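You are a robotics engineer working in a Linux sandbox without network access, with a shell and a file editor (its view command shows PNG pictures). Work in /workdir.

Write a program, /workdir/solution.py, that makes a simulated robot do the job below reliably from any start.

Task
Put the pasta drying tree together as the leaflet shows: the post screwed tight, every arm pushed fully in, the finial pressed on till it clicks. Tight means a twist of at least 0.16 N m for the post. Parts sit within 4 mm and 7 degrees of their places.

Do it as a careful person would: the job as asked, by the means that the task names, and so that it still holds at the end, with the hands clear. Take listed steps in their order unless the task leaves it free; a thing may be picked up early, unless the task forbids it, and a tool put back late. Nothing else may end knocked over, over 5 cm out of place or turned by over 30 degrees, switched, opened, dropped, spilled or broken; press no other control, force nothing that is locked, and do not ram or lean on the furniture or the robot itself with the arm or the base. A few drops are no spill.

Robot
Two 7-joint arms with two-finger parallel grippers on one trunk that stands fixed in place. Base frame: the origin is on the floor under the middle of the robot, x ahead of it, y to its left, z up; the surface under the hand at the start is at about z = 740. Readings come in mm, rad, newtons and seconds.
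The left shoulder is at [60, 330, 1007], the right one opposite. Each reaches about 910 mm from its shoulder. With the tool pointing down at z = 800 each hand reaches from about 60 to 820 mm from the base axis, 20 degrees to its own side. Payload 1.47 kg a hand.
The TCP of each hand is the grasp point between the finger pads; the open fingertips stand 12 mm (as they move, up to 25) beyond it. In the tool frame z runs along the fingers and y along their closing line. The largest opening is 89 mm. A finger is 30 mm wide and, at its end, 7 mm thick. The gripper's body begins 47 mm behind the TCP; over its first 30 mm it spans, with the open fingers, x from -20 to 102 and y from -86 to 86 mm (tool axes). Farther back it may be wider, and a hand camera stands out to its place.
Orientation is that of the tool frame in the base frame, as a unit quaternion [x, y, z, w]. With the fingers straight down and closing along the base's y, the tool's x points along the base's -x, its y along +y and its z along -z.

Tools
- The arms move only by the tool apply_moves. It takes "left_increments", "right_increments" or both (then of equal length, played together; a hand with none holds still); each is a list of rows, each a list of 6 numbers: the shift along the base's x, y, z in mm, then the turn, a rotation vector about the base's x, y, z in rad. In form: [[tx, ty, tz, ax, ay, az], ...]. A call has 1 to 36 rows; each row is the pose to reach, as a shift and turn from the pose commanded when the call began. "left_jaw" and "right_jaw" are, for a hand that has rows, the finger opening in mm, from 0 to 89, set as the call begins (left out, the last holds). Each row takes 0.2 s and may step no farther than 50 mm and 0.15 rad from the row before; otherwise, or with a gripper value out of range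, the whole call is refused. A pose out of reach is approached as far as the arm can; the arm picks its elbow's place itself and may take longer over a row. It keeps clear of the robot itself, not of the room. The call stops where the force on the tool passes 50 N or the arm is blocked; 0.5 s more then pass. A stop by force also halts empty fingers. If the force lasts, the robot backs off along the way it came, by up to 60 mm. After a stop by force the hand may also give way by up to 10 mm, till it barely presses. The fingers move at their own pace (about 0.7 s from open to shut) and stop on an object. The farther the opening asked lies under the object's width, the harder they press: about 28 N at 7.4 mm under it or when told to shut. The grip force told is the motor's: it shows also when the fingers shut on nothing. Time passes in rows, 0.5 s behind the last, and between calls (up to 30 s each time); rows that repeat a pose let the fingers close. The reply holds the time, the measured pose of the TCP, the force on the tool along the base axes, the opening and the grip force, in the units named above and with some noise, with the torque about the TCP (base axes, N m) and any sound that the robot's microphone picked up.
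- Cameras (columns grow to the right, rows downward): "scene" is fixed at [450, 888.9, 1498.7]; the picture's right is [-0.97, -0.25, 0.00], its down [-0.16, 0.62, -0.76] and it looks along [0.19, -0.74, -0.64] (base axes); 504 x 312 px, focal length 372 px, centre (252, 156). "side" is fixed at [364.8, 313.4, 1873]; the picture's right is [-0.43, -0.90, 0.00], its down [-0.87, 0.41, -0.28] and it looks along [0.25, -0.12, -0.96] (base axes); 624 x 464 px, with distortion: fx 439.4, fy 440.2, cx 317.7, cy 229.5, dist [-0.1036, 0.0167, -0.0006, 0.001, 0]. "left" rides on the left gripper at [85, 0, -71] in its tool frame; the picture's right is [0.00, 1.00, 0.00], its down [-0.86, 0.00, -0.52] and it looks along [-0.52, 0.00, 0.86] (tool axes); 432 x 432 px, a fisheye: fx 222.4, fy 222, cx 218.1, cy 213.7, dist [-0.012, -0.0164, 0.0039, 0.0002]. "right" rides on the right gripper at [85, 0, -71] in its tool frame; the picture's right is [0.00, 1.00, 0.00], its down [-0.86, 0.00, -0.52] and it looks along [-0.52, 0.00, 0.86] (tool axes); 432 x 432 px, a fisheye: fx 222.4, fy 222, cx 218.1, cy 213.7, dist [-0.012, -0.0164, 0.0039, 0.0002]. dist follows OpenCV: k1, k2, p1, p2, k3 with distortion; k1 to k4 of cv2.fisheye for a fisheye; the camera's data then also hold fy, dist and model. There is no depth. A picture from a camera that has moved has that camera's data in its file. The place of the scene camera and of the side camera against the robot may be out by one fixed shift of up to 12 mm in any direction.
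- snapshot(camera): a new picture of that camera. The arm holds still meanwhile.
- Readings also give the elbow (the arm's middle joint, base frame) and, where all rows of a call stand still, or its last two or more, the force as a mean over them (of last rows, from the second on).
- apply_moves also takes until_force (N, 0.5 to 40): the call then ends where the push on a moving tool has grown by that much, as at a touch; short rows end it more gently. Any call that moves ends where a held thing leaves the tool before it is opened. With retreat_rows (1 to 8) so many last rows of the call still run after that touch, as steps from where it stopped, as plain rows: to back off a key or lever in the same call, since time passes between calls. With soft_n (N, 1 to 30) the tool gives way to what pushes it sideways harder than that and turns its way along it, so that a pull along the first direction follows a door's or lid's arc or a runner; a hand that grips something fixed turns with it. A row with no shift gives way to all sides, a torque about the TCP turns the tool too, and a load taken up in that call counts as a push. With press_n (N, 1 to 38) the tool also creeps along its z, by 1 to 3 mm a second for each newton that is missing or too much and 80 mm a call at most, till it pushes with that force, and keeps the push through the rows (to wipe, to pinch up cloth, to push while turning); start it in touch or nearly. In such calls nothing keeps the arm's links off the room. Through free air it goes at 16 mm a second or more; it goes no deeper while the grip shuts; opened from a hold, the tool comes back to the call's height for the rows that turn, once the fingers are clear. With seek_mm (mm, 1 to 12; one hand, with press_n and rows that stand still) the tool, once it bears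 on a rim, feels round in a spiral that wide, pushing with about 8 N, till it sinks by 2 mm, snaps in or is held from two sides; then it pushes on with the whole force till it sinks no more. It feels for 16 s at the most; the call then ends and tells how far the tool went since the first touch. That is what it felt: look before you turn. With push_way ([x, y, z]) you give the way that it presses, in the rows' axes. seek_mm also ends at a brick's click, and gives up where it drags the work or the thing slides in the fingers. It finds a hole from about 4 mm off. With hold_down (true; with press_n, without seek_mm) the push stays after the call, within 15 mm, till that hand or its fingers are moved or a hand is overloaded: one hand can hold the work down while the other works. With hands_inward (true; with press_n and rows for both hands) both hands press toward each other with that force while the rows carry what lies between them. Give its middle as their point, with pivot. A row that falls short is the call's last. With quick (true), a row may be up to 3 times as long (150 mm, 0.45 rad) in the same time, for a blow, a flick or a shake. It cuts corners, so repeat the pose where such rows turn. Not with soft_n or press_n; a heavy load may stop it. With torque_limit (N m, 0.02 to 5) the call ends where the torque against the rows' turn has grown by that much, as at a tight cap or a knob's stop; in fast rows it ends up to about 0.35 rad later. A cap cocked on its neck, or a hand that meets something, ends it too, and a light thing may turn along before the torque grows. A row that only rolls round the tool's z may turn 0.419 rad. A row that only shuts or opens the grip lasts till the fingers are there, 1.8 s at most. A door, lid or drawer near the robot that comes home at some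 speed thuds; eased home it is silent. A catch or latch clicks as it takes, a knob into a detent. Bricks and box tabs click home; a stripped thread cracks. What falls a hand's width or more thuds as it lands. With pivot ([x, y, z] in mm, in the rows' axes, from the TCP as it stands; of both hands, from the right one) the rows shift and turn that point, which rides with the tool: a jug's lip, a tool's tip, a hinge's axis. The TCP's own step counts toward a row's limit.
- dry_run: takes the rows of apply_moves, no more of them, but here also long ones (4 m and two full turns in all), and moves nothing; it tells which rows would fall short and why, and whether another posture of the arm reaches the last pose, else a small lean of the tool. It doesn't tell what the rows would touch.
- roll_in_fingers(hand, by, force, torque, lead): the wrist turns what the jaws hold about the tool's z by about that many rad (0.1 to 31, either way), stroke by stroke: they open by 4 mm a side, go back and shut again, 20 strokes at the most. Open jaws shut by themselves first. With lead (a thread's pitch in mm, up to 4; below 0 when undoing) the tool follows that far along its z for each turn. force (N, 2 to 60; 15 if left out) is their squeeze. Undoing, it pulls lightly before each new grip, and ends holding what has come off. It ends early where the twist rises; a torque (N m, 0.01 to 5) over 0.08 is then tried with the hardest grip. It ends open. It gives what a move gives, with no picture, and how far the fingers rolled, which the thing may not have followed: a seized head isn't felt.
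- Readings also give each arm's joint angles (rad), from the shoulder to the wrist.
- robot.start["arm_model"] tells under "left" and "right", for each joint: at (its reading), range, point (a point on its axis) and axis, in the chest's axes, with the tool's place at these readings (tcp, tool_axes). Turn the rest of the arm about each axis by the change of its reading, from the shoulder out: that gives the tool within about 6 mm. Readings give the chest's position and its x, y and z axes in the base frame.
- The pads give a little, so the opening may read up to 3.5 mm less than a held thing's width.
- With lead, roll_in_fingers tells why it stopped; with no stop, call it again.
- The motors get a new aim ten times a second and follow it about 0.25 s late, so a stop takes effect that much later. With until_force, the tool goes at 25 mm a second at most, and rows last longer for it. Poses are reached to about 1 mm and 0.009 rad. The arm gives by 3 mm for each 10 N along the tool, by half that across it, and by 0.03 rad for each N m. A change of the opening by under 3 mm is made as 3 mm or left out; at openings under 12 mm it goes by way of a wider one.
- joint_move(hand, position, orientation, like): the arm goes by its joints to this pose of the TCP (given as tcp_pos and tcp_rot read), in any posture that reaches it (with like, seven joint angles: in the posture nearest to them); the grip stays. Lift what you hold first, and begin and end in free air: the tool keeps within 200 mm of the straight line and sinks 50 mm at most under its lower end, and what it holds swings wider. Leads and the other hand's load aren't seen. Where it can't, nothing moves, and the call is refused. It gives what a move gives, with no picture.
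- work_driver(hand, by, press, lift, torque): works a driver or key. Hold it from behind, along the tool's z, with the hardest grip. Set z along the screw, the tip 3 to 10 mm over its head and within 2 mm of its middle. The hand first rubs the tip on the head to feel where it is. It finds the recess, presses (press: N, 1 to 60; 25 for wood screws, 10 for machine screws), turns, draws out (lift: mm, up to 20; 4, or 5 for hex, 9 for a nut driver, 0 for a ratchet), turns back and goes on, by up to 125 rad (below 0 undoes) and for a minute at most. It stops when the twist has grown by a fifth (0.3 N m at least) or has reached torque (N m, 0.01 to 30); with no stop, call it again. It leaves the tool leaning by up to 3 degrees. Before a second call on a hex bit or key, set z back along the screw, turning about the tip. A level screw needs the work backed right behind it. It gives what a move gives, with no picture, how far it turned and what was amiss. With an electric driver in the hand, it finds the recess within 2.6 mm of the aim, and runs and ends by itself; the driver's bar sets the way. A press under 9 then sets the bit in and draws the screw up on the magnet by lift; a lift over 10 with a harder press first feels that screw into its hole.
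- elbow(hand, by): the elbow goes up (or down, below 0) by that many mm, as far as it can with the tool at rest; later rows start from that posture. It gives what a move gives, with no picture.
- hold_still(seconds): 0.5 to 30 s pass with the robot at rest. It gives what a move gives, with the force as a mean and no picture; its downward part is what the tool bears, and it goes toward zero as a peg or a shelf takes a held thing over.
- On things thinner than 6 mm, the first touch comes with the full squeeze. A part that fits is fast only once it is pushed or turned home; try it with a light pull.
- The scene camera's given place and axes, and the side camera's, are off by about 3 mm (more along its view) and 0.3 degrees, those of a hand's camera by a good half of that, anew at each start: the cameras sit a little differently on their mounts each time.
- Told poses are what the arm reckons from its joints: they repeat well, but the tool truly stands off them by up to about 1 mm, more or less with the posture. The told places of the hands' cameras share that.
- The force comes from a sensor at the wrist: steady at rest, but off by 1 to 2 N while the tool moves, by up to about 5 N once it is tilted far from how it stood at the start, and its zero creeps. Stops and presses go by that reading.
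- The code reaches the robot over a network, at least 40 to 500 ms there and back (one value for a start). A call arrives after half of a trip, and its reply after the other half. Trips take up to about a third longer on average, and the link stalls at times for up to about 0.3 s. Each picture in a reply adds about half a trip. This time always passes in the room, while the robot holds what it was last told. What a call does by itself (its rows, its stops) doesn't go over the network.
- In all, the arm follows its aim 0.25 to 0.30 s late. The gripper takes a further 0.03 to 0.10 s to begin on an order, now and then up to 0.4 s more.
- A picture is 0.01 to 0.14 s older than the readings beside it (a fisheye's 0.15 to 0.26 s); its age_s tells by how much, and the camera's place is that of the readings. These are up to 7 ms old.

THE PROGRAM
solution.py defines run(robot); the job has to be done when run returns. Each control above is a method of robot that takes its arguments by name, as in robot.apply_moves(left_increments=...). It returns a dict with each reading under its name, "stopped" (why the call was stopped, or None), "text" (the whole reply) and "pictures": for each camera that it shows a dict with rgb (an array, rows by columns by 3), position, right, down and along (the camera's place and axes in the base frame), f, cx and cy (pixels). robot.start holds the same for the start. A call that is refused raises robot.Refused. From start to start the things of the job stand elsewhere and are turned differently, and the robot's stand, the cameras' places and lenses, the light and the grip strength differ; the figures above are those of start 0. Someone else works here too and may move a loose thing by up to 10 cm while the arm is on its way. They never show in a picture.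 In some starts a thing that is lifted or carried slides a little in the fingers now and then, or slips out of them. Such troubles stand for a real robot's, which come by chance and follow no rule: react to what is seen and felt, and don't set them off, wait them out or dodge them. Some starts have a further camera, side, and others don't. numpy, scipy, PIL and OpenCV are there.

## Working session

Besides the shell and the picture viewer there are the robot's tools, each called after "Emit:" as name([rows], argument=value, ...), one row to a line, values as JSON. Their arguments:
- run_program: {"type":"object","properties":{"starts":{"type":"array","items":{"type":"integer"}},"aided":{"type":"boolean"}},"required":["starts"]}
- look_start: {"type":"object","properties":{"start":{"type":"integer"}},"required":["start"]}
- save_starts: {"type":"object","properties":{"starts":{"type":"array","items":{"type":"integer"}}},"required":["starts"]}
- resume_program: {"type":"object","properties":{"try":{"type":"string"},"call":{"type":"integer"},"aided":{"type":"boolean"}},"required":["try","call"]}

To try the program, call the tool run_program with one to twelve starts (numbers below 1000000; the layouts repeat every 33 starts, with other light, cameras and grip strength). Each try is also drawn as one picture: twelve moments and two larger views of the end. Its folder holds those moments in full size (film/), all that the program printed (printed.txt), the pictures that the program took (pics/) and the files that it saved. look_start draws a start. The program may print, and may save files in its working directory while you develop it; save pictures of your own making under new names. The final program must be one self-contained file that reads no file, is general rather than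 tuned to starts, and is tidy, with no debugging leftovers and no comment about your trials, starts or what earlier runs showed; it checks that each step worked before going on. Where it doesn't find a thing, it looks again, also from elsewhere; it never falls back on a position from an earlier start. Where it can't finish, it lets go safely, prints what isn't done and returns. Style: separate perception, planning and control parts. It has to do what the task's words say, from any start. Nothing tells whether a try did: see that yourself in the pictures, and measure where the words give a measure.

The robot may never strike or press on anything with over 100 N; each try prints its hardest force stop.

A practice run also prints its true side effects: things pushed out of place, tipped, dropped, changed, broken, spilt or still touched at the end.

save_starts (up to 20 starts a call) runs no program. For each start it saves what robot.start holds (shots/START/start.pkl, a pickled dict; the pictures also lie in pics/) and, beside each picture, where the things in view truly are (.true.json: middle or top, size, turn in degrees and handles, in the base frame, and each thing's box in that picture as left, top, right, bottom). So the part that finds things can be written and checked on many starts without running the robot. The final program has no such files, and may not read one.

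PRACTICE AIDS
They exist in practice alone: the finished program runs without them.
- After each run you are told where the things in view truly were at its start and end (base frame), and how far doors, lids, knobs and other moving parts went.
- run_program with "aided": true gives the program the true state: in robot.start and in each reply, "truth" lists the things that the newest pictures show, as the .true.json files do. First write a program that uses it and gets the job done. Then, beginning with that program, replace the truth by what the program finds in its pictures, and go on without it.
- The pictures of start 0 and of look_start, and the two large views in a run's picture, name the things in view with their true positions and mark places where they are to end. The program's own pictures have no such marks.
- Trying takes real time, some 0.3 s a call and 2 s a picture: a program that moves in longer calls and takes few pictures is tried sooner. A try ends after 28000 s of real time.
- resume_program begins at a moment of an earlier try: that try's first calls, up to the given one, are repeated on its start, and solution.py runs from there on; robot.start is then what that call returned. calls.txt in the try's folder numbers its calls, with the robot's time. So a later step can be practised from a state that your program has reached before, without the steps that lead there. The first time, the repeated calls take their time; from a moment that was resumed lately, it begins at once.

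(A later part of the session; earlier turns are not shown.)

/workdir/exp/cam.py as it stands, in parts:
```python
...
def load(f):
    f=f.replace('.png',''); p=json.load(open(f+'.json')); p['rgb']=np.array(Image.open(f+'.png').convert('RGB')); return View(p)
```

```bash
cd /workdir; cat summ.py; python summ.py; cat mont.py; ls shots/0 shots/0/pics; cat shots/0/pics/*scene*.true.json | head -c 3000
```

```text
import json,glob,pickle
for s in range(33):
    things={}
    for f in sorted(glob.glob(f'shots/{s}/pics/*.true.json')):
        for t in json.load(open(f))['things']:
            things[(t['name'],tuple(t['centre']))]=t
    d=pickle.load(open(f'shots/{s}/start.pkl','rb'))
    print('==',s,list(d['pictures']),d['left_tcp_pos'],d['right_tcp_pos'],d['chest position'], 'narm',sum(1 for k in things if k[0]=='dowel arm'), set(tuple(t['size']) for k,t in things.items() if k[0]=='dowel arm'))
    for k,t in things.items():
        if k[0]!='dowel arm': print('   ',t['name'],t['centre'],t['size'],t['yaw'],t['tilt'],t['foot_top_z'])
== 0 ['scene', 'right', 'left', 'side'] [364.9, 142.0, 1089.1] [415.4, -204.9, 1047.3] [-0.1, -0.1, 1007.1] narm 8 {(160.0, 12.0, 12.0)}
    round tree base [611.0, 12.0, 759.0] [190.0, 190.0, 38.0] -77.0 0 [740.0, 778.0]
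    drilled head [788.0, 53.0, 826.0] [42.0, 42.0, 172.0] 27.0 0 [740.0, 912.0]
    post [744.0, 199.0, 761.0] [42.0, 42.0, 134.0] 23.0 90 [740.0, 782.0]
    ball finial [474.0, -299.0, 758.0] [32.0, 32.0, 36.0] 175.0 0 [740.0, 776.0]
    dowel rest [620.0, -273.0, 750.0] [124.0, 176.0, 20.0] -78.0 0 [740.0, 760.0]
    dowel rest [519.0, 343.0, 750.0] [124.0, 176.0, 20.0] -67.0 0 [740.0, 760.0]
== 1 ['scene', 'right', 'left', 'side'] [447.4, 117.5, 1054.7] [416.3, -334.4, 1046.4] [-0.0, 0.0, 1006.9] narm 8 {(160.0, 12.0, 12.0)}
    round tree base [629.0, -76.0, 759.0] [190.0, 190.0, 38.0] 159.0 0 [740.0, 778.0]
    drilled head [756.0, 99.0, 826.0] [42.0, 42.0, 172.0] -82.0 0 [740.0, 912.0]
    post [832.0, 163.0, 761.0] [42.0, 42.0, 134.0] 93.0 90 [740.0, 782.0]
    ball finial [554.0, -289.0, 758.0] [32.0, 32.0, 36.0] 52.0 0 [740.0, 776.0]
    dowel rest [582.0, 267.0, 750.0] [124.0, 176.0, 20.0] -125.0 0 [740.0, 760.0]
    dowel rest [730.0, -365.0, 750.0] [124.0, 176.0, 20.0] -56.0 0 [740.0, 760.0]
== 2 ['scene', 'right', 'left', 'side'] [420.9, 192.6, 1065.4] [421.0, -192.0, 1024.0] [0.1, 0.0, 1006.9] narm 8 {(160.0, 12.0, 12.0)}
    round tree base [617.0, 41.0, 759.0] [190.0, 190.0, 38.0] -69.0 0 [740.0, 778.0]
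    drilled head [839.0, -55.0, 826.0] [42.0, 42.0, 172.0] -79.0 0 [740.0, 912.0]
    post [895.0, 97.0, 761.0] [42.0, 42.0, 134.0] 145.0 90 [740.0, 782.0]
    ball finial [555.0, 261.0, 758.0] [32.0, 32.0, 36.0] -145.0 0 [740.0, 776.0]
    dowel rest [656.0, -213.0, 750.0] [124.0, 176.0, 20.0] -77.0 0 [740.0, 760.0]
== 3 ['scene', 'right', 'left', 'side'] [407.7, 219.0, 1049.1] [375.9, -107.5, 1069.6] [0.1, 0.0, 1006.8] narm 8 {(160.0, 12.0, 12.0)}
    round tree base [549.0, 69.0, 759.0] [190.0, 190.0, 38.0] -163.0 0 [740.0, 778.0]
    drilled head [682.0, -98.0, 826.0] [42.0, 42.0, 172.0] -148.0 0 [740.0, 912.0]
    post [763.0, 61.0, 761.0] [42.0, 42.0, 134.0] 42.0 90 [740.0, 782.0]
    ball finial [411.0, -86.0, 758.0] [32.0, 32.0, 36.0] 107.0 0 [740.0, 776.0]
    dowel rest [478.0, 348.0, 750.0] [124.0, 176.0, 20.0] -105.0 0 [740.0, 760.0]
    dowel rest [512.0, -202.0, 750.0] [124.0, 176.0, 20.0] -85.0 0 [740.0, 760.0]
== 4 ['scene', 'right', 'left', 'side'] [427.7, 176.8, 1066.9] [431.5, -168.2, 1059.0] [-0.2, 0.0, 1007.0] narm 8 {(160.0, 12.0, 12.0)}
    round tree base [503.0, 55.0, 759.0] [190.0, 190.0, 38.0] -28.0 0 [740.0, 778.0]
    drilled head [770.0, -50.0, 826.0] [42.0, 42.0, 172.0] 64.0 0 [740.0, 912.0]
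    post [714.0, 239.0, 761.0] [42.0, 42.0, 134.0] -127.0 90 [740.0, 782.0]
    ball finial [534.0, -133.0, 758.0] [32.0, 32.0, 36.0] -43.0 0 [740.0, 776.0]
    dowel rest [565.0, -278.0, 750.0] [124.0, 176.0, 20.0] -106.0 0 [740.0, 760.0]
    dowel rest [529.0, 311.0, 750.0] [124.0, 176.0, 20.0] -126.0 0 [740.0, 760.0]
== 5 ['scene', 'right', 'left', 'side'] [441.1, 139.3, 1035.2] [402.4, -229.0, 1081.5] [-0.0, 0.0, 1007.0] narm 8 {(160.0, 12.0, 12.0)}
    round tree base [619.0, -8.0, 759.0] [190.0, 190.0, 38.0] -158.0 0 [740.0, 778.0]
    drilled head [419.0, -27.0, 826.0] [42.0, 42.0, 172.0] -170.0 0 [740.0, 912.0]
    post [419.0, 105.0, 761.0] [42.0, 42.0, 134.0] -96.0 90 [740.0, 782.0]
    ball finial [715.0, -186.0, 758.0] [32.0, 32.0, 36.0] -139.0 0 [740.0, 776.0]
    dowel rest [500.0, 323.0, 750.0] [124.0, 176.0, 20.0] -106.0 0 [740.0, 760.0]
    dowel rest [578.0, -338.0, 750.0] [124.0, 176.0, 20.0] -108.0 0 [740.0, 760.0]
== 6 ['scene', 'right', 'left', 'side'] [326.5, 629.0, 1041.9] [452.1, -98.7, 1049.7] [0.1, -0.1, 1007.1] narm 8 {(160.0, 12.0, 12.0)}
    round tree base [626.0, 96.0, 759.0] [190.0, 190.0, 38.0] -22.0 0 [740.0, 778.0]
    drilled head [441.0, 96.0, 826.0] [42.0, 42.0, 172.0] 75.0 0 [740.0, 912.0]
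    post [829.0, -50.0, 761.0] [42.0, 42.0, 134.0] 62.0 90 [740.0, 782.0]
    ball finial [436.0, -140.0, 758.0] [32.0, 32.0, 36.0] 29.0 0 [740.0, 776.0]
    dowel rest [611.0, -183.0, 750.0] [124.0, 176.0, 20.0] -128.0 0 [740.0, 760.0]
== 7 ['scene', 'right', 'left', 'side'] [440.8, 140.2, 1044.5] [417.9, -199.1, 1034.0] [0.2, 0.0, 1006.7] narm 8 {(160.0, 12.0, 12.0)}
    round tree base [585.0, -18.0, 759.0] [190.0, 190.0, 38.0] -81.0 0 [740.0, 778.0]
    drilled head [811.0, -9.0, 826.0] [42.0, 42.0, 172.0] -111.0 0 [740.0, 912.0]
    post [556.0, 172.0, 761.0] [42.0, 42.0, 134.0] -168.0 90 [740.0, 782.0]
    ball finial [440.0, 181.0, 758.0] [32.0, 32.0, 36.0] -8.0 0 [740.0, 776.0]
    dowel rest [619.0, -321.0, 750.0] [124.0, 176.0, 20.0] -70.0 0 [740.0, 760.0]
    dowel rest [591.0, 344.0, 750.0] [124.0, 176.0, 20.0] -128.0 0 [740.0, 760.0]
== 8 ['scene', 'right', 'left', 'side'] [393.2, 244.1, 1060.9] [485.2, -125.2, 1040.2] [0.0, 0.1, 1007.0] narm 8 {(160.0, 12.0, 12.0)}
    round tree base [481.0, 157.0, 759.0] [190.0, 190.0, 38.0] 119.0 0 [740.0, 778.0]
    drilled head [536.0, -106.0, 826.0] [42.0, 42.0, 172.0] 118.0 0 [740.0, 912.0]
    post [697.0, 247.0, 761.0] [42.0, 42.0, 134.0] 8.0 90 [740.0, 782.0]
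    ball finial [448.0, -65.0, 758.0] [32.0, 32.0, 36.0] -64.0 0 [740.0, 776.0]
    dowel rest [678.0, -157.0, 750.0] [124.0, 176.0, 20.0] -96.0 0 [740.0, 760.0]
    dowel rest [665.0, 409.0, 750.0] [124.0, 176.0, 20.0] -74.0 0 [740.0, 760.0]
== 9 ['scene', 'right', 'left', 'side'] [438.2, 149.7, 1009.8] [581.1, -294.4, 1000.0] [0.0, -0.0, 1007.0] narm 8 {(160.0, 12.0, 12.0)}
    round tree base [477.0, 82.0, 759.0] [190.0, 190.0, 38.0] 5.0 0 [740.0, 778.0]
    drilled head [624.0, 48.0, 826.0] [42.0, 42.0, 172.0] -98.0 0 [740.0, 912.0]
    post [567.0, -106.0, 761.0] [42.0, 42.0, 134.0] -145.0 90 [740.0, 782.0]
    ball finial [431.0, -89.0, 758.0] [32.0, 32.0, 36.0] -113.0 0 [740.0, 776.0]
    dowel rest [411.0, -275.0, 750.0] [124.0, 176.0, 20.0] -99.0 0 [740.0, 760.0]
    dowel rest [439.0, 341.0, 750.0] [124.0, 176.0, 20.0] -121.0 0 [740.0, 760.0]
    leaflet [773.0, 326.0, 873.0] [420.0, 193.0, 265.0] -85.0 0 [740.0, 1005.0]
== 10 ['scene', 'right', 'left', 'side'] [337.9, 618.7, 1063.1] [530.6, -244.4, 991.7] [-0.0, 0.0, 1007.0] narm 8 {(160.0, 12.0, 12.0)}
    round tree base [583.0, 63.0, 759.0] [190.0, 190.0, 38.0] 110.0 0 [740.0, 778.0]
    drilled head [795.0, -93.0, 826.0] [42.0, 42.0, 172.0] 43.0 0 [740.0, 912.0]
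    post [483.0, 352.0, 761.0] [42.0, 42.0, 134.0] -156.0 90 [740.0, 782.0]
    ball finial [880.0, -72.0, 758.0] [32.0, 32.0, 36.0] -82.0 0 [740.0, 776.0]
    dowel rest [610.0, -169.0, 750.0] [124.0, 176.0, 20.0] -95.0 0 [740.0, 760.0]
== 11 ['scene', 'right', 'left', 'side'] [448.4, 114.3, 1002.0] [422.8, -188.9, 1036.4] [-0.1, 0.1, 1007.1] narm 8 {(160.0, 12.0, 12.0)}
    round tree base [703.0, -4.0, 759.0] [190.0, 190.0, 38.0] -80.0 0 [740.0, 778.0]
    drilled head [542.0, -34.0, 826.0] [42.0, 42.0, 172.0] 147.0 0 [740.0, 912.0]
    post [808.0, 184.0, 761.0] [42.0, 42.0, 134.0] 178.0 90 [740.0, 782.0]
    ball finial [681.0, 145.0, 758.0] [32.0, 32.0, 36.0] -128.0 0 [740.0, 776.0]
    dowel rest [641.0, -326.0, 750.0] [124.0, 176.0, 20.0] -102.0 0 [740.0, 760.0]
    dowel rest [636.0, 350.0, 750.0] [124.0, 176.0, 20.0] -101.0 0 [740.0, 760.0]
== 12 ['scene', 'right', 'left', 'side'] [406.8, 221.0, 1048.7] [440.9, -140.0, 1023.1] [-0.0, -0.1, 1007.1] narm 8 {(160.0, 12.0, 12.0)}
    round tree base [518.0, 69.0, 759.0] [190.0, 190.0, 38.0] -88.0 0 [740.0, 778.0]
    drilled head [377.0, -177.0, 826.0] [42.0, 42.0, 172.0] -24.0 0 [740.0, 912.0]
    post [732.0, 41.0, 761.0] [42.0, 42.0, 134.0] -103.0 90 [740.0, 782.0]
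    ball finial [372.0, -10.0, 758.0] [32.0, 32.0, 36.0] -113.0 0 [740.0, 776.0]
    dowel rest [572.0, -150.0, 750.0] [124.0, 176.0, 20.0] -63.0 0 [740.0, 760.0]
    dowel rest [441.0, 329.0, 750.0] [124.0, 176.0, 20.0] -55.0 0 [740.0, 760.0]
== 13 ['scene', 'right', 'left', 'side'] [529.0, 87.9, 1014.4] [443.8, -316.5, 1026.7] [-0.1, 0.0, 1007.0] narm 8 {(160.0, 12.0, 12.0)}
    round tree base [779.0, -64.0, 759.0] [190.0, 190.0, 38.0] -158.0 0 [740.0, 778.0]
    drilled head [480.0, -172.0, 826.0] [42.0, 42.0, 172.0] -162.0 0 [740.0, 912.0]
    post [591.0, -22.0, 761.0] [42.0, 42.0, 134.0] 72.0 90 [740.0, 782.0]
    ball finial [467.0, -293.0, 758.0] [32.0, 32.0, 36.0] 92.0 0 [740.0, 776.0]
    dowel rest [565.0, 227.0, 750.0] [124.0, 176.0, 20.0] -123.0 0 [740.0, 760.0]
    dowel rest [616.0, -294.0, 750.0] [124.0, 176.0, 20.0] -100.0 0 [740.0, 760.0]
== 14 ['scene', 'right', 'left', 'side'] [434.3, 160.3, 1032.9] [430.2, -171.2, 1020.8] [-0.1, -0.1, 1006.8] narm 8 {(160.0, 12.0, 12.0)}
    round tree base [656.0, -20.0, 759.0] [190.0, 190.0, 38.0] 105.0 0 [740.0, 778.0]
    drilled head [855.0, -183.0, 826.0] [42.0, 42.0, 172.0] 2.0 0 [740.0, 912.0]
    post [760.0, 180.0, 761.0] [42.0, 42.0, 134.0] -100.0 90 [740.0, 782.0]
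    ball finial [456.0, 128.0, 758.0] [32.0, 32.0, 36.0] 151.0 0 [740.0, 776.0]
    dowel rest [564.0, -251.0, 750.0] [124.0, 176.0, 20.0] -89.0 0 [740.0, 760.0]
    dowel rest [515.0, 332.0, 750.0] [124.0, 176.0, 20.0] -88.0 0 [740.0, 760.0]
== 15 ['scene', 'right', 'left', 'side'] [427.1, 178.9, 1063.7] [418.9, -196.7, 1083.2] [-0.2, -0.1, 1007.1] narm 8 {(160.0, 12.0, 12.0)}
    round tree base [654.0, -35.0, 759.0] [190.0, 190.0, 38.0] -128.0 0 [740.0, 778.0]
    drilled head [846.0, -134.0, 826.0] [42.0, 42.0, 172.0] -64.0 0 [740.0, 912.0]
    post [676.0, 185.0, 761.0] [42.0, 42.0, 134.0] -8.0 90 [740.0, 782.0]
    ball finial [519.0, -209.0, 758.0] [32.0, 32.0, 36.0] -114.0 0 [740.0, 776.0]
    dowel rest [683.0, 341.0, 750.0] [124.0, 176.0, 20.0] -103.0 0 [740.0, 760.0]
    dowel rest [695.0, -292.0, 750.0] [124.0, 176.0, 20.0] -104.0 0 [740.0, 760.0]
== 16 ['scene', 'right', 'left', 'side'] [510.7, 310.7, 1032.2] [455.7, -79.8, 1043.2] [0.0, -0.1, 1007.0] narm 8 {(160.0, 12.0, 12.0)}
    round tree base [550.0, 134.0, 759.0] [190.0, 190.0, 38.0] -109.0 0 [740.0, 778.0]
    drilled head [388.0, -107.0, 826.0] [42.0, 42.0, 172.0] 26.0 0 [740.0, 912.0]
    post [763.0, 418.0, 761.0] [42.0, 42.0, 134.0] 132.0 90 [733.0, 789.0]
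    ball finial [606.0, 295.0, 758.0] [32.0, 32.0, 36.0] 71.0 0 [740.0, 776.0]
    dowel rest [493.0, 467.0, 750.0] [124.0, 176.0, 20.0] -102.0 0 [740.0, 760.0]
    dowel rest [618.0, -119.0, 750.0] [124.0, 176.0, 20.0] -112.0 0 [740.0, 760.0]
== 17 ['scene', 'right', 'left', 'side'] [459.0, 58.2, 1012.7] [392.1, -361.3, 1075.0] [-0.0, -0.0, 1007.2] narm 8 {(160.0, 12.0, 12.0)}
    round tree base [467.0, -75.0, 759.0] [190.0, 190.0, 38.0] -144.0 0 [740.0, 778.0]
    drilled head [748.0, 10.0, 826.0] [42.0, 42.0, 172.0] -177.0 0 [740.0, 912.0]
    post [393.0, 144.0, 761.0] [42.0, 42.0, 134.0] 115.0 90 [740.0, 782.0]
    ball finial [683.0, -72.0, 758.0] [32.0, 32.0, 36.0] 164.0 0 [740.0, 776.0]
    dowel rest [535.0, 183.0, 750.0] [124.0, 176.0, 20.0] -82.0 0 [740.0, 760.0]
    dowel rest [480.0, -341.0, 750.0] [124.0, 176.0, 20.0] -65.0 0 [740.0, 760.0]
    leaflet [757.0, 308.0, 873.0] [420.0, 193.0, 265.0] -89.0 0 [740.0, 1005.0]
== 18 ['scene', 'right', 'left', 'side'] [468.7, 316.8, 1053.1] [491.3, -81.5, 990.6] [0.0, 0.0, 1006.9] narm 8 {(160.0, 12.0, 12.0)}
    round tree base [470.0, 178.0, 759.0] [190.0, 190.0, 38.0] -151.0 0 [740.0, 778.0]
    drilled head [741.0, 125.0, 826.0] [42.0, 42.0, 172.0] 117.0 0 [740.0, 912.0]
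    post [620.0, -2.0, 761.0] [42.0, 42.0, 134.0] -176.0 90 [740.0, 782.0]
    ball finial [420.0, -236.0, 758.0] [32.0, 32.0, 36.0] 19.0 0 [740.0, 776.0]
    dowel rest [588.0, -187.0, 750.0] [124.0, 176.0, 20.0] -102.0 0 [740.0, 760.0]
    dowel rest [659.0, 432.0, 750.0] [124.0, 176.0, 20.0] -118.0 0 [740.0, 760.0]
== 19 ['scene', 'right', 'left', 'side'] [445.9, 126.8, 1027.2] [380.9, -262.9, 1073.2] [-0.0, -0.1, 1007.1] narm 8 {(160.0, 12.0, 12.0)}
    round tree base [568.0, -116.0, 759.0] [190.0, 190.0, 38.0] 156.0 0 [740.0, 778.0]
    drilled head [484.0, -381.0, 826.0] [42.0, 42.0, 172.0] 70.0 0 [740.0, 912.0]
    post [586.0, 85.0, 761.0] [42.0, 42.0, 134.0] -16.0 90 [740.0, 782.0]
    ball finial [749.0, 35.0, 758.0] [32.0, 32.0, 36.0] -54.0 0 [740.0, 776.0]
    dowel rest [645.0, 292.0, 750.0] [124.0, 176.0, 20.0] -92.0 0 [740.0, 760.0]
== 20 ['scene', 'right', 'left', 'side'] [440.6, 142.5, 1032.8] [407.9, -219.2, 1047.4] [0.1, -0.1, 1007.2] narm 8 {(160.0, 12.0, 12.0)}
    round tree base [527.0, 26.0, 759.0] [190.0, 190.0, 38.0] -92.0 0 [740.0, 778.0]
    drilled head [689.0, -95.0, 826.0] [42.0, 42.0, 172.0] -83.0 0 [740.0, 912.0]
    post [611.0, 221.0, 761.0] [42.0, 42.0, 134.0] -155.0 90 [740.0, 782.0]
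    ball finial [361.0, -142.0, 758.0] [32.0, 32.0, 36.0] -82.0 0 [740.0, 776.0]
    dowel rest [429.0, 277.0, 750.0] [124.0, 176.0, 20.0] -76.0 0 [740.0, 760.0]
    dowel rest [592.0, -254.0, 750.0] [124.0, 176.0, 20.0] -56.0 0 [740.0, 760.0]
== 21 ['scene', 'right', 'left', 'side'] [449.8, 208.5, 1085.5] [437.9, -153.3, 1047.7] [0.1, -0.2, 1007.2] narm 8 {(160.0, 12.0, 12.0)}
    round tree base [696.0, 100.0, 759.0] [190.0, 190.0, 38.0] 81.0 0 [740.0, 778.0]
    drilled head [497.0, -26.0, 826.0] [42.0, 42.0, 172.0] 60.0 0 [740.0, 912.0]
    post [528.0, 279.0, 761.0] [42.0, 42.0, 134.0] 148.0 90 [740.0, 782.0]
    ball finial [529.0, 138.0, 758.0] [32.0, 32.0, 36.0] -147.0 0 [740.0, 776.0]
    dowel rest [722.0, -158.0, 750.0] [124.0, 176.0, 20.0] -62.0 0 [740.0, 760.0]
== 22 ['scene', 'right', 'left', 'side'] [405.3, 223.4, 1090.9] [431.4, -169.4, 1075.0] [0.2, 0.1, 1007.0] narm 8 {(160.0, 12.0, 12.0)}
    round tree base [531.0, 64.0, 759.0] [190.0, 190.0, 38.0] 102.0 0 [740.0, 778.0]
    drilled head [826.0, -108.0, 826.0] [42.0, 42.0, 172.0] 2.0 0 [740.0, 912.0]
    post [413.0, 377.0, 761.0] [42.0, 42.0, 134.0] -140.0 90 [740.0, 782.0]
    ball finial [366.0, -4.0, 758.0] [32.0, 32.0, 36.0] 18.0 0 [740.0, 776.0]
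    dowel rest [549.0, -224.0, 750.0] [124.0, 176.0, 20.0] -109.0 0 [740.0, 760.0]
== 23 ['scene', 'right', 'left', 'side'] [386.0, 66.0, 1070.0] [422.9, -325.4, 1007.1] [-0.0, 0.0, 1007.2] narm 8 {(160.0, 12.0, 12.0)}
    round tree base [515.0, -39.0, 759.0] [190.0, 190.0, 38.0] 88.0 0 [740.0, 778.0]
    drilled head [838.0, -200.0, 826.0] [42.0, 42.0, 172.0] 131.0 0 [740.0, 912.0]
    post [726.0, -51.0, 761.0] [42.0, 42.0, 134.0] -3.0 90 [740.0, 782.0]
    ball finial [465.0, -271.0, 758.0] [32.0, 32.0, 36.0] 110.0 0 [740.0, 776.0]
    dowel rest [631.0, -382.0, 750.0] [124.0, 176.0, 20.0] -69.0 0 [740.0, 760.0]
    dowel rest [541.0, 288.0, 750.0] [124.0, 176.0, 20.0] -104.0 0 [740.0, 760.0]
== 24 ['scene', 'right', 'left', 'side'] [463.8, 251.2, 1046.4] [443.0, -134.3, 1034.0] [0.0, 0.1, 1007.1] narm 8 {(160.0, 12.0, 12.0)}
    round tree base [500.0, 70.0, 759.0] [190.0, 190.0, 38.0] -94.0 0 [740.0, 778.0]
    drilled head [718.0, -5.0, 826.0] [42.0, 42.0, 172.0] -67.0 0 [740.0, 912.0]
    post [428.0, 247.0, 761.0] [42.0, 42.0, 134.0] 21.0 90 [740.0, 782.0]
    ball finial [455.0, -169.0, 758.0] [32.0, 32.0, 36.0] -79.0 0 [740.0, 776.0]
    dowel rest [518.0, 387.0, 750.0] [124.0, 176.0, 20.0] -91.0 0 [740.0, 760.0]
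    dowel rest [640.0, -173.0, 750.0] [124.0, 176.0, 20.0] -83.0 0 [740.0, 760.0]
    leaflet [745.0, 331.0, 873.0] [420.0, 193.0, 265.0] -85.0 0 [740.0, 1005.0]
== 25 ['scene', 'right', 'left', 'side'] [441.9, 137.8, 1062.8] [405.8, -321.9, 1073.1] [-0.2, -0.0, 1006.9] narm 8 {(160.0, 12.0, 12.0)}
    round tree base [717.0, -46.0, 759.0] [190.0, 190.0, 38.0] 176.0 0 [740.0, 778.0]
    drilled head [784.0, -333.0, 826.0] [42.0, 42.0, 172.0] 136.0 0 [740.0, 912.0]
    post [535.0, 44.0, 761.0] [42.0, 42.0, 134.0] 135.0 90 [740.0, 782.0]
    ball finial [559.0, -199.0, 758.0] [32.0, 32.0, 36.0] 19.0 0 [740.0, 776.0]
    dowel rest [643.0, -388.0, 750.0] [124.0, 176.0, 20.0] -96.0 0 [740.0, 760.0]
    dowel rest [699.0, 242.0, 750.0] [124.0, 176.0, 20.0] -88.0 0 [740.0, 760.0]
== 26 ['scene', 'right', 'left', 'side'] [358.4, 156.6, 1087.2] [426.9, -180.4, 1081.6] [0.0, 0.0, 1007.1] narm 8 {(160.0, 12.0, 12.0)}
    round tree base [610.0, 49.0, 759.0] [190.0, 190.0, 38.0] 9.0 0 [740.0, 778.0]
    drilled head [485.0, -138.0, 826.0] [42.0, 42.0, 172.0] -10.0 0 [740.0, 912.0]
    post [714.0, 390.0, 761.0] [42.0, 42.0, 134.0] 88.0 90 [740.0, 782.0]
    ball finial [442.0, -205.0, 758.0] [32.0, 32.0, 36.0] 104.0 0 [740.0, 776.0]
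    dowel rest [561.0, 273.0, 750.0] [124.0, 176.0, 20.0] -74.0 0 [740.0, 760.0]
== 27 ['scene', 'right', 'left', 'side'] [371.8, 123.2, 1089.3] [388.4, -251.3, 1095.2] [0.0, -0.0, 1007.1] narm 8 {(160.0, 12.0, 12.0)}
    round tree base [611.0, 9.0, 759.0] [190.0, 190.0, 38.0] 63.0 0 [740.0, 778.0]
    drilled head [584.0, -163.0, 826.0] [42.0, 42.0, 172.0] -1.0 0 [740.0, 912.0]
    post [780.0, 291.0, 761.0] [42.0, 42.0, 134.0] -115.0 90 [740.0, 782.0]
    ball finial [759.0, -163.0, 758.0] [32.0, 32.0, 36.0] 20.0 0 [740.0, 776.0]
== 28 ['scene', 'right', 'left', 'side'] [428.2, 175.9, 1062.0] [575.3, -243.1, 994.9] [0.0, -0.0, 1006.9] narm 8 {(160.0, 12.0, 12.0)}
    round tree base [504.0, 32.0, 759.0] [190.0, 190.0, 38.0] -173.0 0 [740.0, 778.0]
    drilled head [677.0, -152.0, 826.0] [42.0, 42.0, 172.0] 7.0 0 [740.0, 912.0]
    post [353.0, 243.0, 761.0] [42.0, 42.0, 134.0] -163.0 90 [740.0, 782.0]
    ball finial [670.0, -73.0, 758.0] [32.0, 32.0, 36.0] 107.0 0 [740.0, 776.0]
    dowel rest [409.0, -214.0, 750.0] [124.0, 176.0, 20.0] -84.0 0 [740.0, 760.0]
    dowel rest [532.0, 274.0, 750.0] [124.0, 176.0, 20.0] -80.0 0 [740.0, 760.0]
    leaflet [774.0, 301.0, 873.0] [420.0, 193.0, 265.0] -97.0 0 [740.0, 1005.0]
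== 29 ['scene', 'right', 'left', 'side'] [445.9, 123.7, 1018.6] [335.5, -620.8, 1016.8] [-0.1, -0.0, 1007.1] narm 8 {(160.0, 12.0, 12.0)}
    round tree base [626.0, 62.0, 759.0] [190.0, 190.0, 38.0] -101.0 0 [740.0, 778.0]
    drilled head [517.0, -316.0, 826.0] [42.0, 42.0, 172.0] 131.0 0 [740.0, 912.0]
    post [856.0, -31.0, 761.0] [42.0, 42.0, 134.0] -60.0 90 [740.0, 782.0]
    ball finial [463.0, -154.0, 758.0] [32.0, 32.0, 36.0] -168.0 0 [740.0, 776.0]
    dowel rest [599.0, 321.0, 750.0] [124.0, 176.0, 20.0] -57.0 0 [740.0, 760.0]
== 30 ['scene', 'right', 'left', 'side'] [313.0, 640.4, 1060.4] [443.4, -134.1, 1046.4] [0.1, 0.1, 1006.9] narm 8 {(160.0, 12.0, 12.0)}
    round tree base [611.0, 195.0, 759.0] [190.0, 190.0, 38.0] -81.0 0 [740.0, 778.0]
    drilled head [715.0, -23.0, 826.0] [42.0, 42.0, 172.0] 56.0 0 [740.0, 912.0]
    post [787.0, 97.0, 761.0] [42.0, 42.0, 134.0] -146.0 90 [740.0, 782.0]
    ball finial [828.0, -106.0, 758.0] [32.0, 32.0, 36.0] 117.0 0 [740.0, 776.0]
    dowel rest [648.0, -198.0, 750.0] [124.0, 176.0, 20.0] -112.0 0 [740.0, 760.0]
== 31 ['scene', 'right', 'left', 'side'] [389.3, 41.9, 1073.8] [366.6, -283.1, 1095.5] [0.1, 0.2, 1007.1] narm 8 {(160.0, 12.0, 12.0)}
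    round tree base [637.0, -89.0, 759.0] [190.0, 190.0, 38.0] 51.0 0 [740.0, 778.0]
    drilled head [447.0, -86.0, 826.0] [42.0, 42.0, 172.0] 121.0 0 [740.0, 912.0]
    post [746.0, 161.0, 761.0] [42.0, 42.0, 134.0] 121.0 90 [740.0, 782.0]
    ball finial [560.0, -310.0, 758.0] [32.0, 32.0, 36.0] 57.0 0 [740.0, 776.0]
    dowel rest [509.0, 158.0, 750.0] [124.0, 176.0, 20.0] -94.0 0 [740.0, 760.0]
== 32 ['scene', 'right', 'left', 'side'] [451.3, 101.8, 1009.3] [416.6, -201.7, 1054.7] [0.0, 0.0, 1007.0] narm 8 {(160.0, 12.0, 12.0)}
    round tree base [627.0, -32.0, 759.0] [190.0, 190.0, 38.0] 162.0 0 [740.0, 778.0]
    drilled head [840.0, -143.0, 826.0] [42.0, 42.0, 172.0] 146.0 0 [740.0, 912.0]
    post [690.0, 145.0, 761.0] [42.0, 42.0, 134.0] -9.0 90 [740.0, 782.0]
    ball finial [746.0, -247.0, 758.0] [32.0, 32.0, 36.0] -96.0 0 [740.0, 776.0]
    dowel rest [515.0, -314.0, 750.0] [124.0, 176.0, 20.0] -102.0 0 [740.0, 760.0]
    dowel rest [624.0, 350.0, 750.0] [124.0, 176.0, 20.0] -77.0 0 [740.0, 760.0]
import sys
from PIL import Image, ImageDraw
out=sys.argv[1]; sc=float(sys.argv[2]); nc=int(sys.argv[3]); fs=sys.argv[4:]
ims=[Image.open(f).convert('RGB') for f in fs]
w=int(max(i.width for i in ims)*sc); h=int(max(i.height for i in ims)*sc)
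M=Image.new('RGB',(w*nc,h*((len(ims)+nc-1)//nc)))
for k,(i,f) in enumerate(zip(ims,fs)):
    i=i.resize((int(i.width*sc),int(i.height*sc)),Image.BICUBIC); ImageDraw.Draw(i).text((3,3),f.split('/')[-1],fill=(255,255,0))
    M.paste(i,((k%nc)*w,(k//nc)*h))
M.save(out)
shots/0:
pics
start.pkl

shots/0/pics:
000_left.json
000_left.png
000_left.true.json
000_right.json
000_right.png
000_right.true.json
000_scene.json
000_scene.png
000_scene.true.json
000_side.json
000_side.png
000_side.true.json
{"time_s": 0.0, "things": [{"name": "round tree base", "centre": [611.0, 12.0, 759.0], "size": [190.0, 190.0, 38.0], "yaw": -77.0, "tilt": 0, "foot_top_z": [740.0, 778.0], "box": [242, 135, 303, 179]}, {"name": "drilled head", "centre": [788.0, 53.0, 826.0], "size": [42.0, 42.0, 172.0], "yaw": 27.0, "tilt": 0, "foot_top_z": [740.0, 912.0], "box": [203, 110, 221, 162]}, {"name": "dowel arm", "centre": [459.0, 317.0, 760.0], "size": [160.0, 12.0, 12.0], "yaw": -67.0, "tilt": 0, "foot_top_z": [754.0, 766.0], "box": [296, 216, 318, 272]}, {"name": "dowel arm", "centre": [556.0, -287.0, 760.0], "size": [160.0, 12.0, 12.0], "yaw": -78.0, "tilt": 0, "foot_top_z": [754.0, 766.0], "box": [302, 93, 307, 119]}, {"name": "dowel arm", "centre": [499.0, 335.0, 760.0], "size": [160.0, 12.0, 12.0], "yaw": -67.0, "tilt": 0, "foot_top_z": [754.0, 766.0], "box": [279, 218, 299, 275]}, {"name": "dowel arm", "centre": [599.0, -278.0, 760.0], "size": [160.0, 12.0, 12.0], "yaw": -78.0, "tilt": 0, "foot_top_z": [754.0, 766.0], "box": [290, 93, 295, 119]}, {"name": "dowel arm", "centre": [540.0, 352.0, 760.0], "size": [160.0, 12.0, 12.0], "yaw": -67.0, "tilt": 0, "foot_top_z": [754.0, 766.0], "box": [263, 220, 280, 277]}, {"name": "dowel arm", "centre": [642.0, -268.0, 760.0], "size": [160.0, 12.0, 12.0], "yaw":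 -78.0, "tilt": 0, "foot_top_z": [754.0, 766.0], "box": [279, 93, 282, 118]}, {"name": "dowel arm", "centre": [580.0, 370.0, 760.0], "size": [160.0, 12.0, 12.0], "yaw": -67.0, "tilt": 0, "foot_top_z": [754.0, 766.0], "box": [245, 222, 260, 280]}, {"name": "dowel arm", "centre": [685.0, -259.0, 760.0], "size": [160.0, 12.0, 12.0], "yaw": -78.0, "tilt": 0, "foot_top_z": [754.0, 766.0], "box": [266, 93, 270, 118]}, {"name": "post", "centre": [744.0, 199.0, 761.0], "size": [42.0, 42.0, 134.0], "yaw": 23.0, "tilt": 90, "foot_top_z": [740.0, 782.0], "box": [187, 179, 236, 195]}, {"name": "ball finial", "centre": [474.0, -299.0, 758.0], "size": [32.0, 32.0, 36.0], "yaw": 175.0, "tilt": 0, "foot_top_z": [740.0, 776.0], "box": [322, 102, 332, 114]}, {"name": "dowel rest", "centre": [620.0, -273.0, 750.0], "size": [124.0, 176.0, 20.0], "yaw": -78.0, "tilt": 0, "foot_top_z": [740.0, 760.0], "box": [262, 96, 311, 120]}, {"name": "dowel rest", "centre": [519.0, 343.0, 750.0], "size": [124.0, 176.0, 20.0], "yaw": -67.0, "tilt": 0, "foot_top_z": [740.0, 760.0], "box": [240, 222, 322, 278]}]}
```

```bash
cd /workdir; ls runs/018_start15/pics runs/018_start2/pics runs/018_start32/pics; cat exp/e14.py; python mont.py v/m.png 1.3 3 runs/018_start15/pics/*left.png runs/018_start15/pics/*right.png runs/018_start2/pics/*left.png runs/018_start2/pics/*right.png
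```

```text
runs/018_start15/pics:
000_left.json
000_left.png
000_right.json
000_right.png
000_scene.json
000_scene.png
000_side.json
000_side.png
005_left.json
005_left.png
006_right.json
006_right.png
007_scene.json
007_scene.png
010_right.json
010_right.png
015_right.json
015_right.png

runs/018_start2/pics:
000_left.json
000_left.png
000_right.json
000_right.png
000_scene.json
000_scene.png
000_side.json
000_side.png
005_left.json
005_left.png
006_right.json
006_right.png
007_scene.json
007_scene.png
011_right.json
011_right.png
016_right.json
016_right.png

runs/018_start32/pics:
000_left.json
000_left.png
000_right.json
000_right.png
000_scene.json
000_scene.png
000_side.json
000_side.png
005_left.json
005_left.png
006_right.json
006_right.png
007_scene.json
007_scene.png
010_right.json
010_right.png
015_right.json
015_right.png
def run(robot):
    b=mkbot(robot); h='right'; t0=time.time()
    def T(s): print('   real',s,round(time.time()-t0,1))
    r=robot.start
    for hand,y in (('left',200),('right',-200)):
        R=tilted_up(0,np.radians(31)); jgo(b,hand,np.array([400,y,1250])-R@CAM_P,R); T('jm')
    b.call('hold_still',seconds=0.5); T('hold')
    b.snap('left'); T('snap'); b.snap('right'); T('snap'); r=robot.snapshot(camera='scene'); T('scene')
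    B=np.array([t['centre'] for t in r['truth'] if 'base' in t['name']][0],float); B[2]=766
    R=tilted_up(np.radians(30),np.radians(0))
    jgo(b,h,B+[0,0,150],R); b.go(h,B+[0,0,28],jaw=30,hold=2); b.snap(h); b.go(h,jaw=0,hold=5)
    b.go(h,B+[-100,0,28],step=15,hold=2); b.go(h,B+[-120,-20,28],step=15,hold=2); T('drag'); b.snap(h)
    b.go(h,jaw=30,hold=3); b.go(h,B+[-120,-20,150])
```

View /workdir/start0/pics/000_side.png

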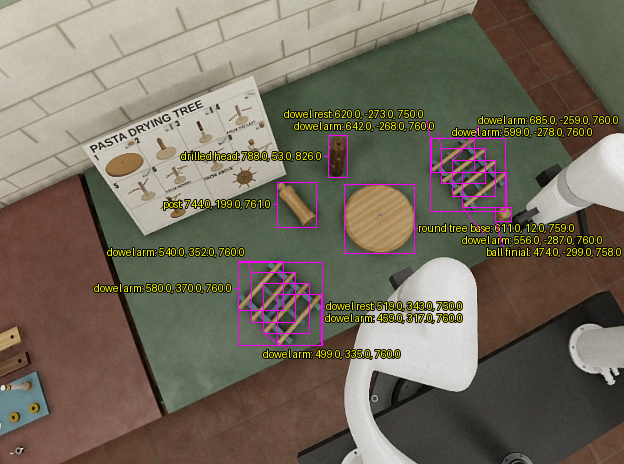

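```bash
cd /workdir; python mont.py v/m.png 1.4 3 runs/018_start15/pics/005_left.png runs/018_start15/pics/006_right.png runs/018_start15/pics/007_scene.png runs/018_start2/pics/005_left.png runs/018_start2/pics/006_right.png runs/018_start32/pics/005_left.png
```

```text
(no output)
```

View /workdir/v/m.png

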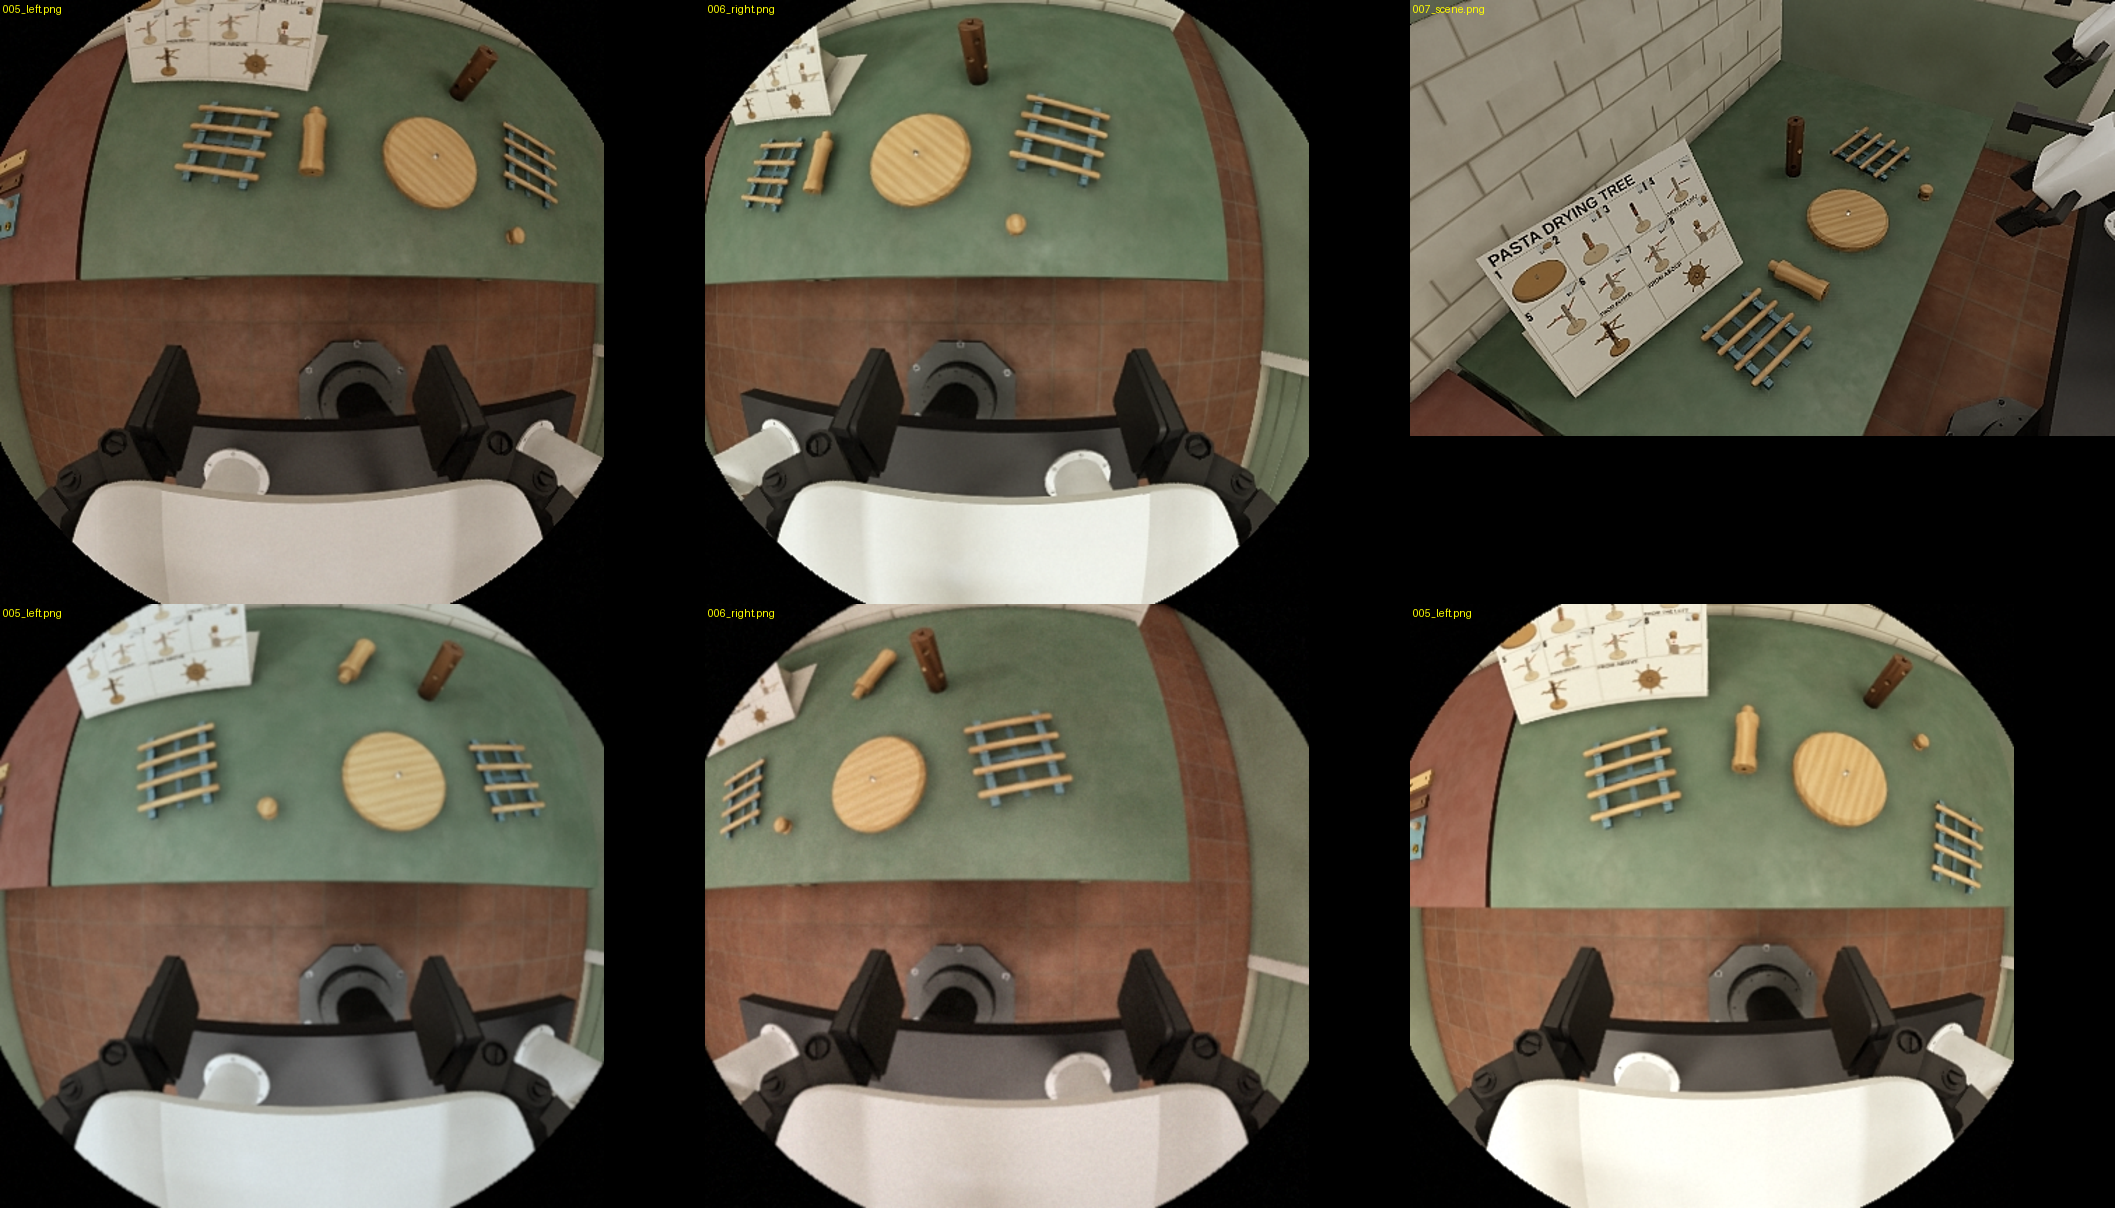

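```bash
cd /workdir; cut -c1-150 runs/018_start15/calls.txt; grep -h -B1 joint_move runs/014_start9/calls.txt | cut -c1-120 | head -50; python -c "
import pickle,numpy as np
np.set_printoptions(precision=2,suppress=True,linewidth=200)
d=pickle.load(open('shots/0/start.pkl','rb'))
for h in ('left',):
  for k,v in d['arm_model'][h].items(): print(k,np.array(v))
print([k for k in d])
print({k:v for k,v in d['pictures']['left'].items() if k!='rgb'})
"; grep -h "jm\|plan" runs/018_start15/printed.txt
```

```text
1 4.5 s joint_move
2 8.9 s joint_move
3 10.1 s hold_still
4 10.3 s snapshot
5 10.5 s snapshot
6 10.8 s snapshot
7 13.6 s joint_move
8 15.5 s apply_moves
9 15.7 s snapshot
10 18.0 s apply_moves
11 21.3 s apply_moves
12 22.8 s apply_moves
13 23.0 s snapshot
14 25.8 s apply_moves
15 27.2 s apply_moves
1 2.6 s apply_moves
2 6.5 s joint_move
--
8 13.1 s apply_moves
9 18.1 s joint_move
--
17 24.9 s snapshot
18 28.2 s joint_move
--
54 151.3 s dry_run
55 153.5 s joint_move
56 155.5 s joint_move
57 156.6 s joint_move
58 157.7 s joint_move
--
70 173.1 s apply_moves
71 174.8 s joint_move
--
91 201.8 s apply_moves
92 205.9 s joint_move
--
98 213.5 s apply_moves
99 216.2 s joint_move
at [ 1.07 -0.45 -0.4   2.08 -0.17  1.48 -2.42]
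range [[-3.05  3.05]
 [-2.02  2.06]
 [-3.05  3.05]
 [-0.05  3.16]
 [-3.05  3.05]
 [-1.66  3.11]
 [-3.05  3.05]]
point [[ 60.  330.    0. ]
 [ 60.  330.    0. ]
 [ -0.7 440.9 264.3]
 [ 38.1 412.5 285.2]
 [308.  192.1 328.9]
 [308.  192.1 328.9]
 [365.  141.8 231.9]]
axis [[ 0.    0.   -1.  ]
 [ 0.88  0.48  0.  ]
 [ 0.21 -0.38 -0.9 ]
 [ 0.64  0.75 -0.17]
 [-0.75  0.66  0.09]
 [ 0.66  0.75 -0.  ]
 [-0.    0.    1.  ]]
slides [False False False False False False False]
tcp [365.  141.7  82.1]
tool_axes [[-1. -0. -0.]
 [-0.  1. -0.]
 [ 0. -0. -1.]]
['stopped', 'text', 'clock', 'left_tcp_pos', 'left_tcp_rot', 'left_contact_force', 'left_ft_torque', 'left_gripper_width', 'left_finger_force', 'left_joint angles', 'left_elbow', 'right_tcp_pos', 'right_tcp_rot', 'right_contact_force', 'right_ft_torque', 'right_gripper_width', 'right_finger_force', 'right_joint angles', 'right_elbow', 'chest position', 'chest axes', 'pictures', 'arm_model']
{'position': array([ 280.5,  142.4, 1159.6]), 'right': array([-0.,  1., -0.]), 'down': array([0.86, 0.  , 0.52]), 'along': array([ 0.52,  0.  , -0.86]), 'f': 222.4, 'cx': 218.1, 'cy': 213.7, 'fy': 222.0, 'dist': array([-0.01, -0.02,  0.  ,  0.  ]), 'model': 'fisheye', 'age_s': 0.234}
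plan [ 0.45 -0.87  0.08  2.41 -0.21  1.13  0.56]
left jm [ 363.71  200.   1145.36] err [ 0.09 -0.5  -0.06] [0.424, -0.871, 0.098, 2.407, -0.197, 1.133, 0.548] None 4.5
   real jm 15.5
plan [ 0.56 -0.87  0.02  2.41 -0.3   1.15  0.64]
right jm [ 363.71 -200.   1145.36] err [-0.41 -0.1   0.14] [0.574, -0.867, 0.009, 2.403, -0.304, 1.157, 0.641] None 8.9
   real jm 32.0
plan [ 0.5   0.74 -0.06  1.12  0.04  1.28 -0.08]
right jm [654. -35. 916.] err [ 0.4 -0.6 -0.4] [0.487, 0.75, -0.045, 1.108, 0.03, 1.288, -0.079] None 13.6
```

```bash
cd /workdir; ls runs/01[3-7]_start9/pics | tr '\n' ' '; ls runs/014_start9 runs/014_start9/film
```

```text
runs/013_start9/pics: 120_left.json 120_left.png 122_left.json 122_left.png 124_left.json 124_left.png 126_left.json 126_left.png 128_left.json 128_left.png 133_left.json 133_left.png 136_right.json 136_right.png 138_right.json 138_right.png 140_right.json 140_right.png 143_right.json 143_right.png  runs/014_start9/pics: 121_right.json 121_right.png 124_side.json 124_side.png 127_left.json 127_left.png 129_left.json 129_left.png 131_left.json 131_left.png 133_side.json 133_side.png 136_left.json 136_left.png 137_side.json 137_side.png 139_left.json 139_left.png 140_right.json 140_right.png 141_scene.json 141_scene.png 142_side.json 142_side.png 144_side.json 144_side.png  runs/015_start9/pics: 149_side.json 149_side.png 155_side.json 155_side.png 160_side.json 160_side.png 162_side.json 162_side.png 166_side.json 166_side.png 167_left.json 167_left.png 169_side.json 169_side.png  runs/016_start9/pics: 119_right.json 119_right.png 121_right.json 121_right.png 123_right.json 123_right.png 125_right.json 125_right.png 128_right.json 128_right.png 130_right.json 130_right.png 131_side.json 131_side.png 133_right.json 133_right.png 134_side.json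 134_side.png 136_left.json 136_left.png 138_side.json 138_side.png 139_left.json 139_left.png 142_side.json 142_side.png 144_side.json 144_side.png 146_side.json 146_side.png 148_side.json 148_side.png 149_left.json 149_left.png  runs/017_start9/pics: 098_side.json 098_side.png 108_side.json 108_side.png runs/014_start9:
calls.txt
film
film.png
pics
printed.txt
solution.py

runs/014_start9/film:
00_200s.png
01_200s.png
02_212s.png
03_212s.png
04_212s.png
05_224s.png
06_224s.png
07_226s.png
08_226s.png
09_226s.png
10_229s.png
11_229s.png
```

```bash
cd /workdir; python mont.py v/m.png 1.25 4 runs/014_start9/pics/{121_right,127_left,129_left,131_left,136_left,139_left,140_right,141_scene}.png runs/016_start9/pics/{119_right,123_right,130_right,136_left}.png
```

```text
(no output)
```

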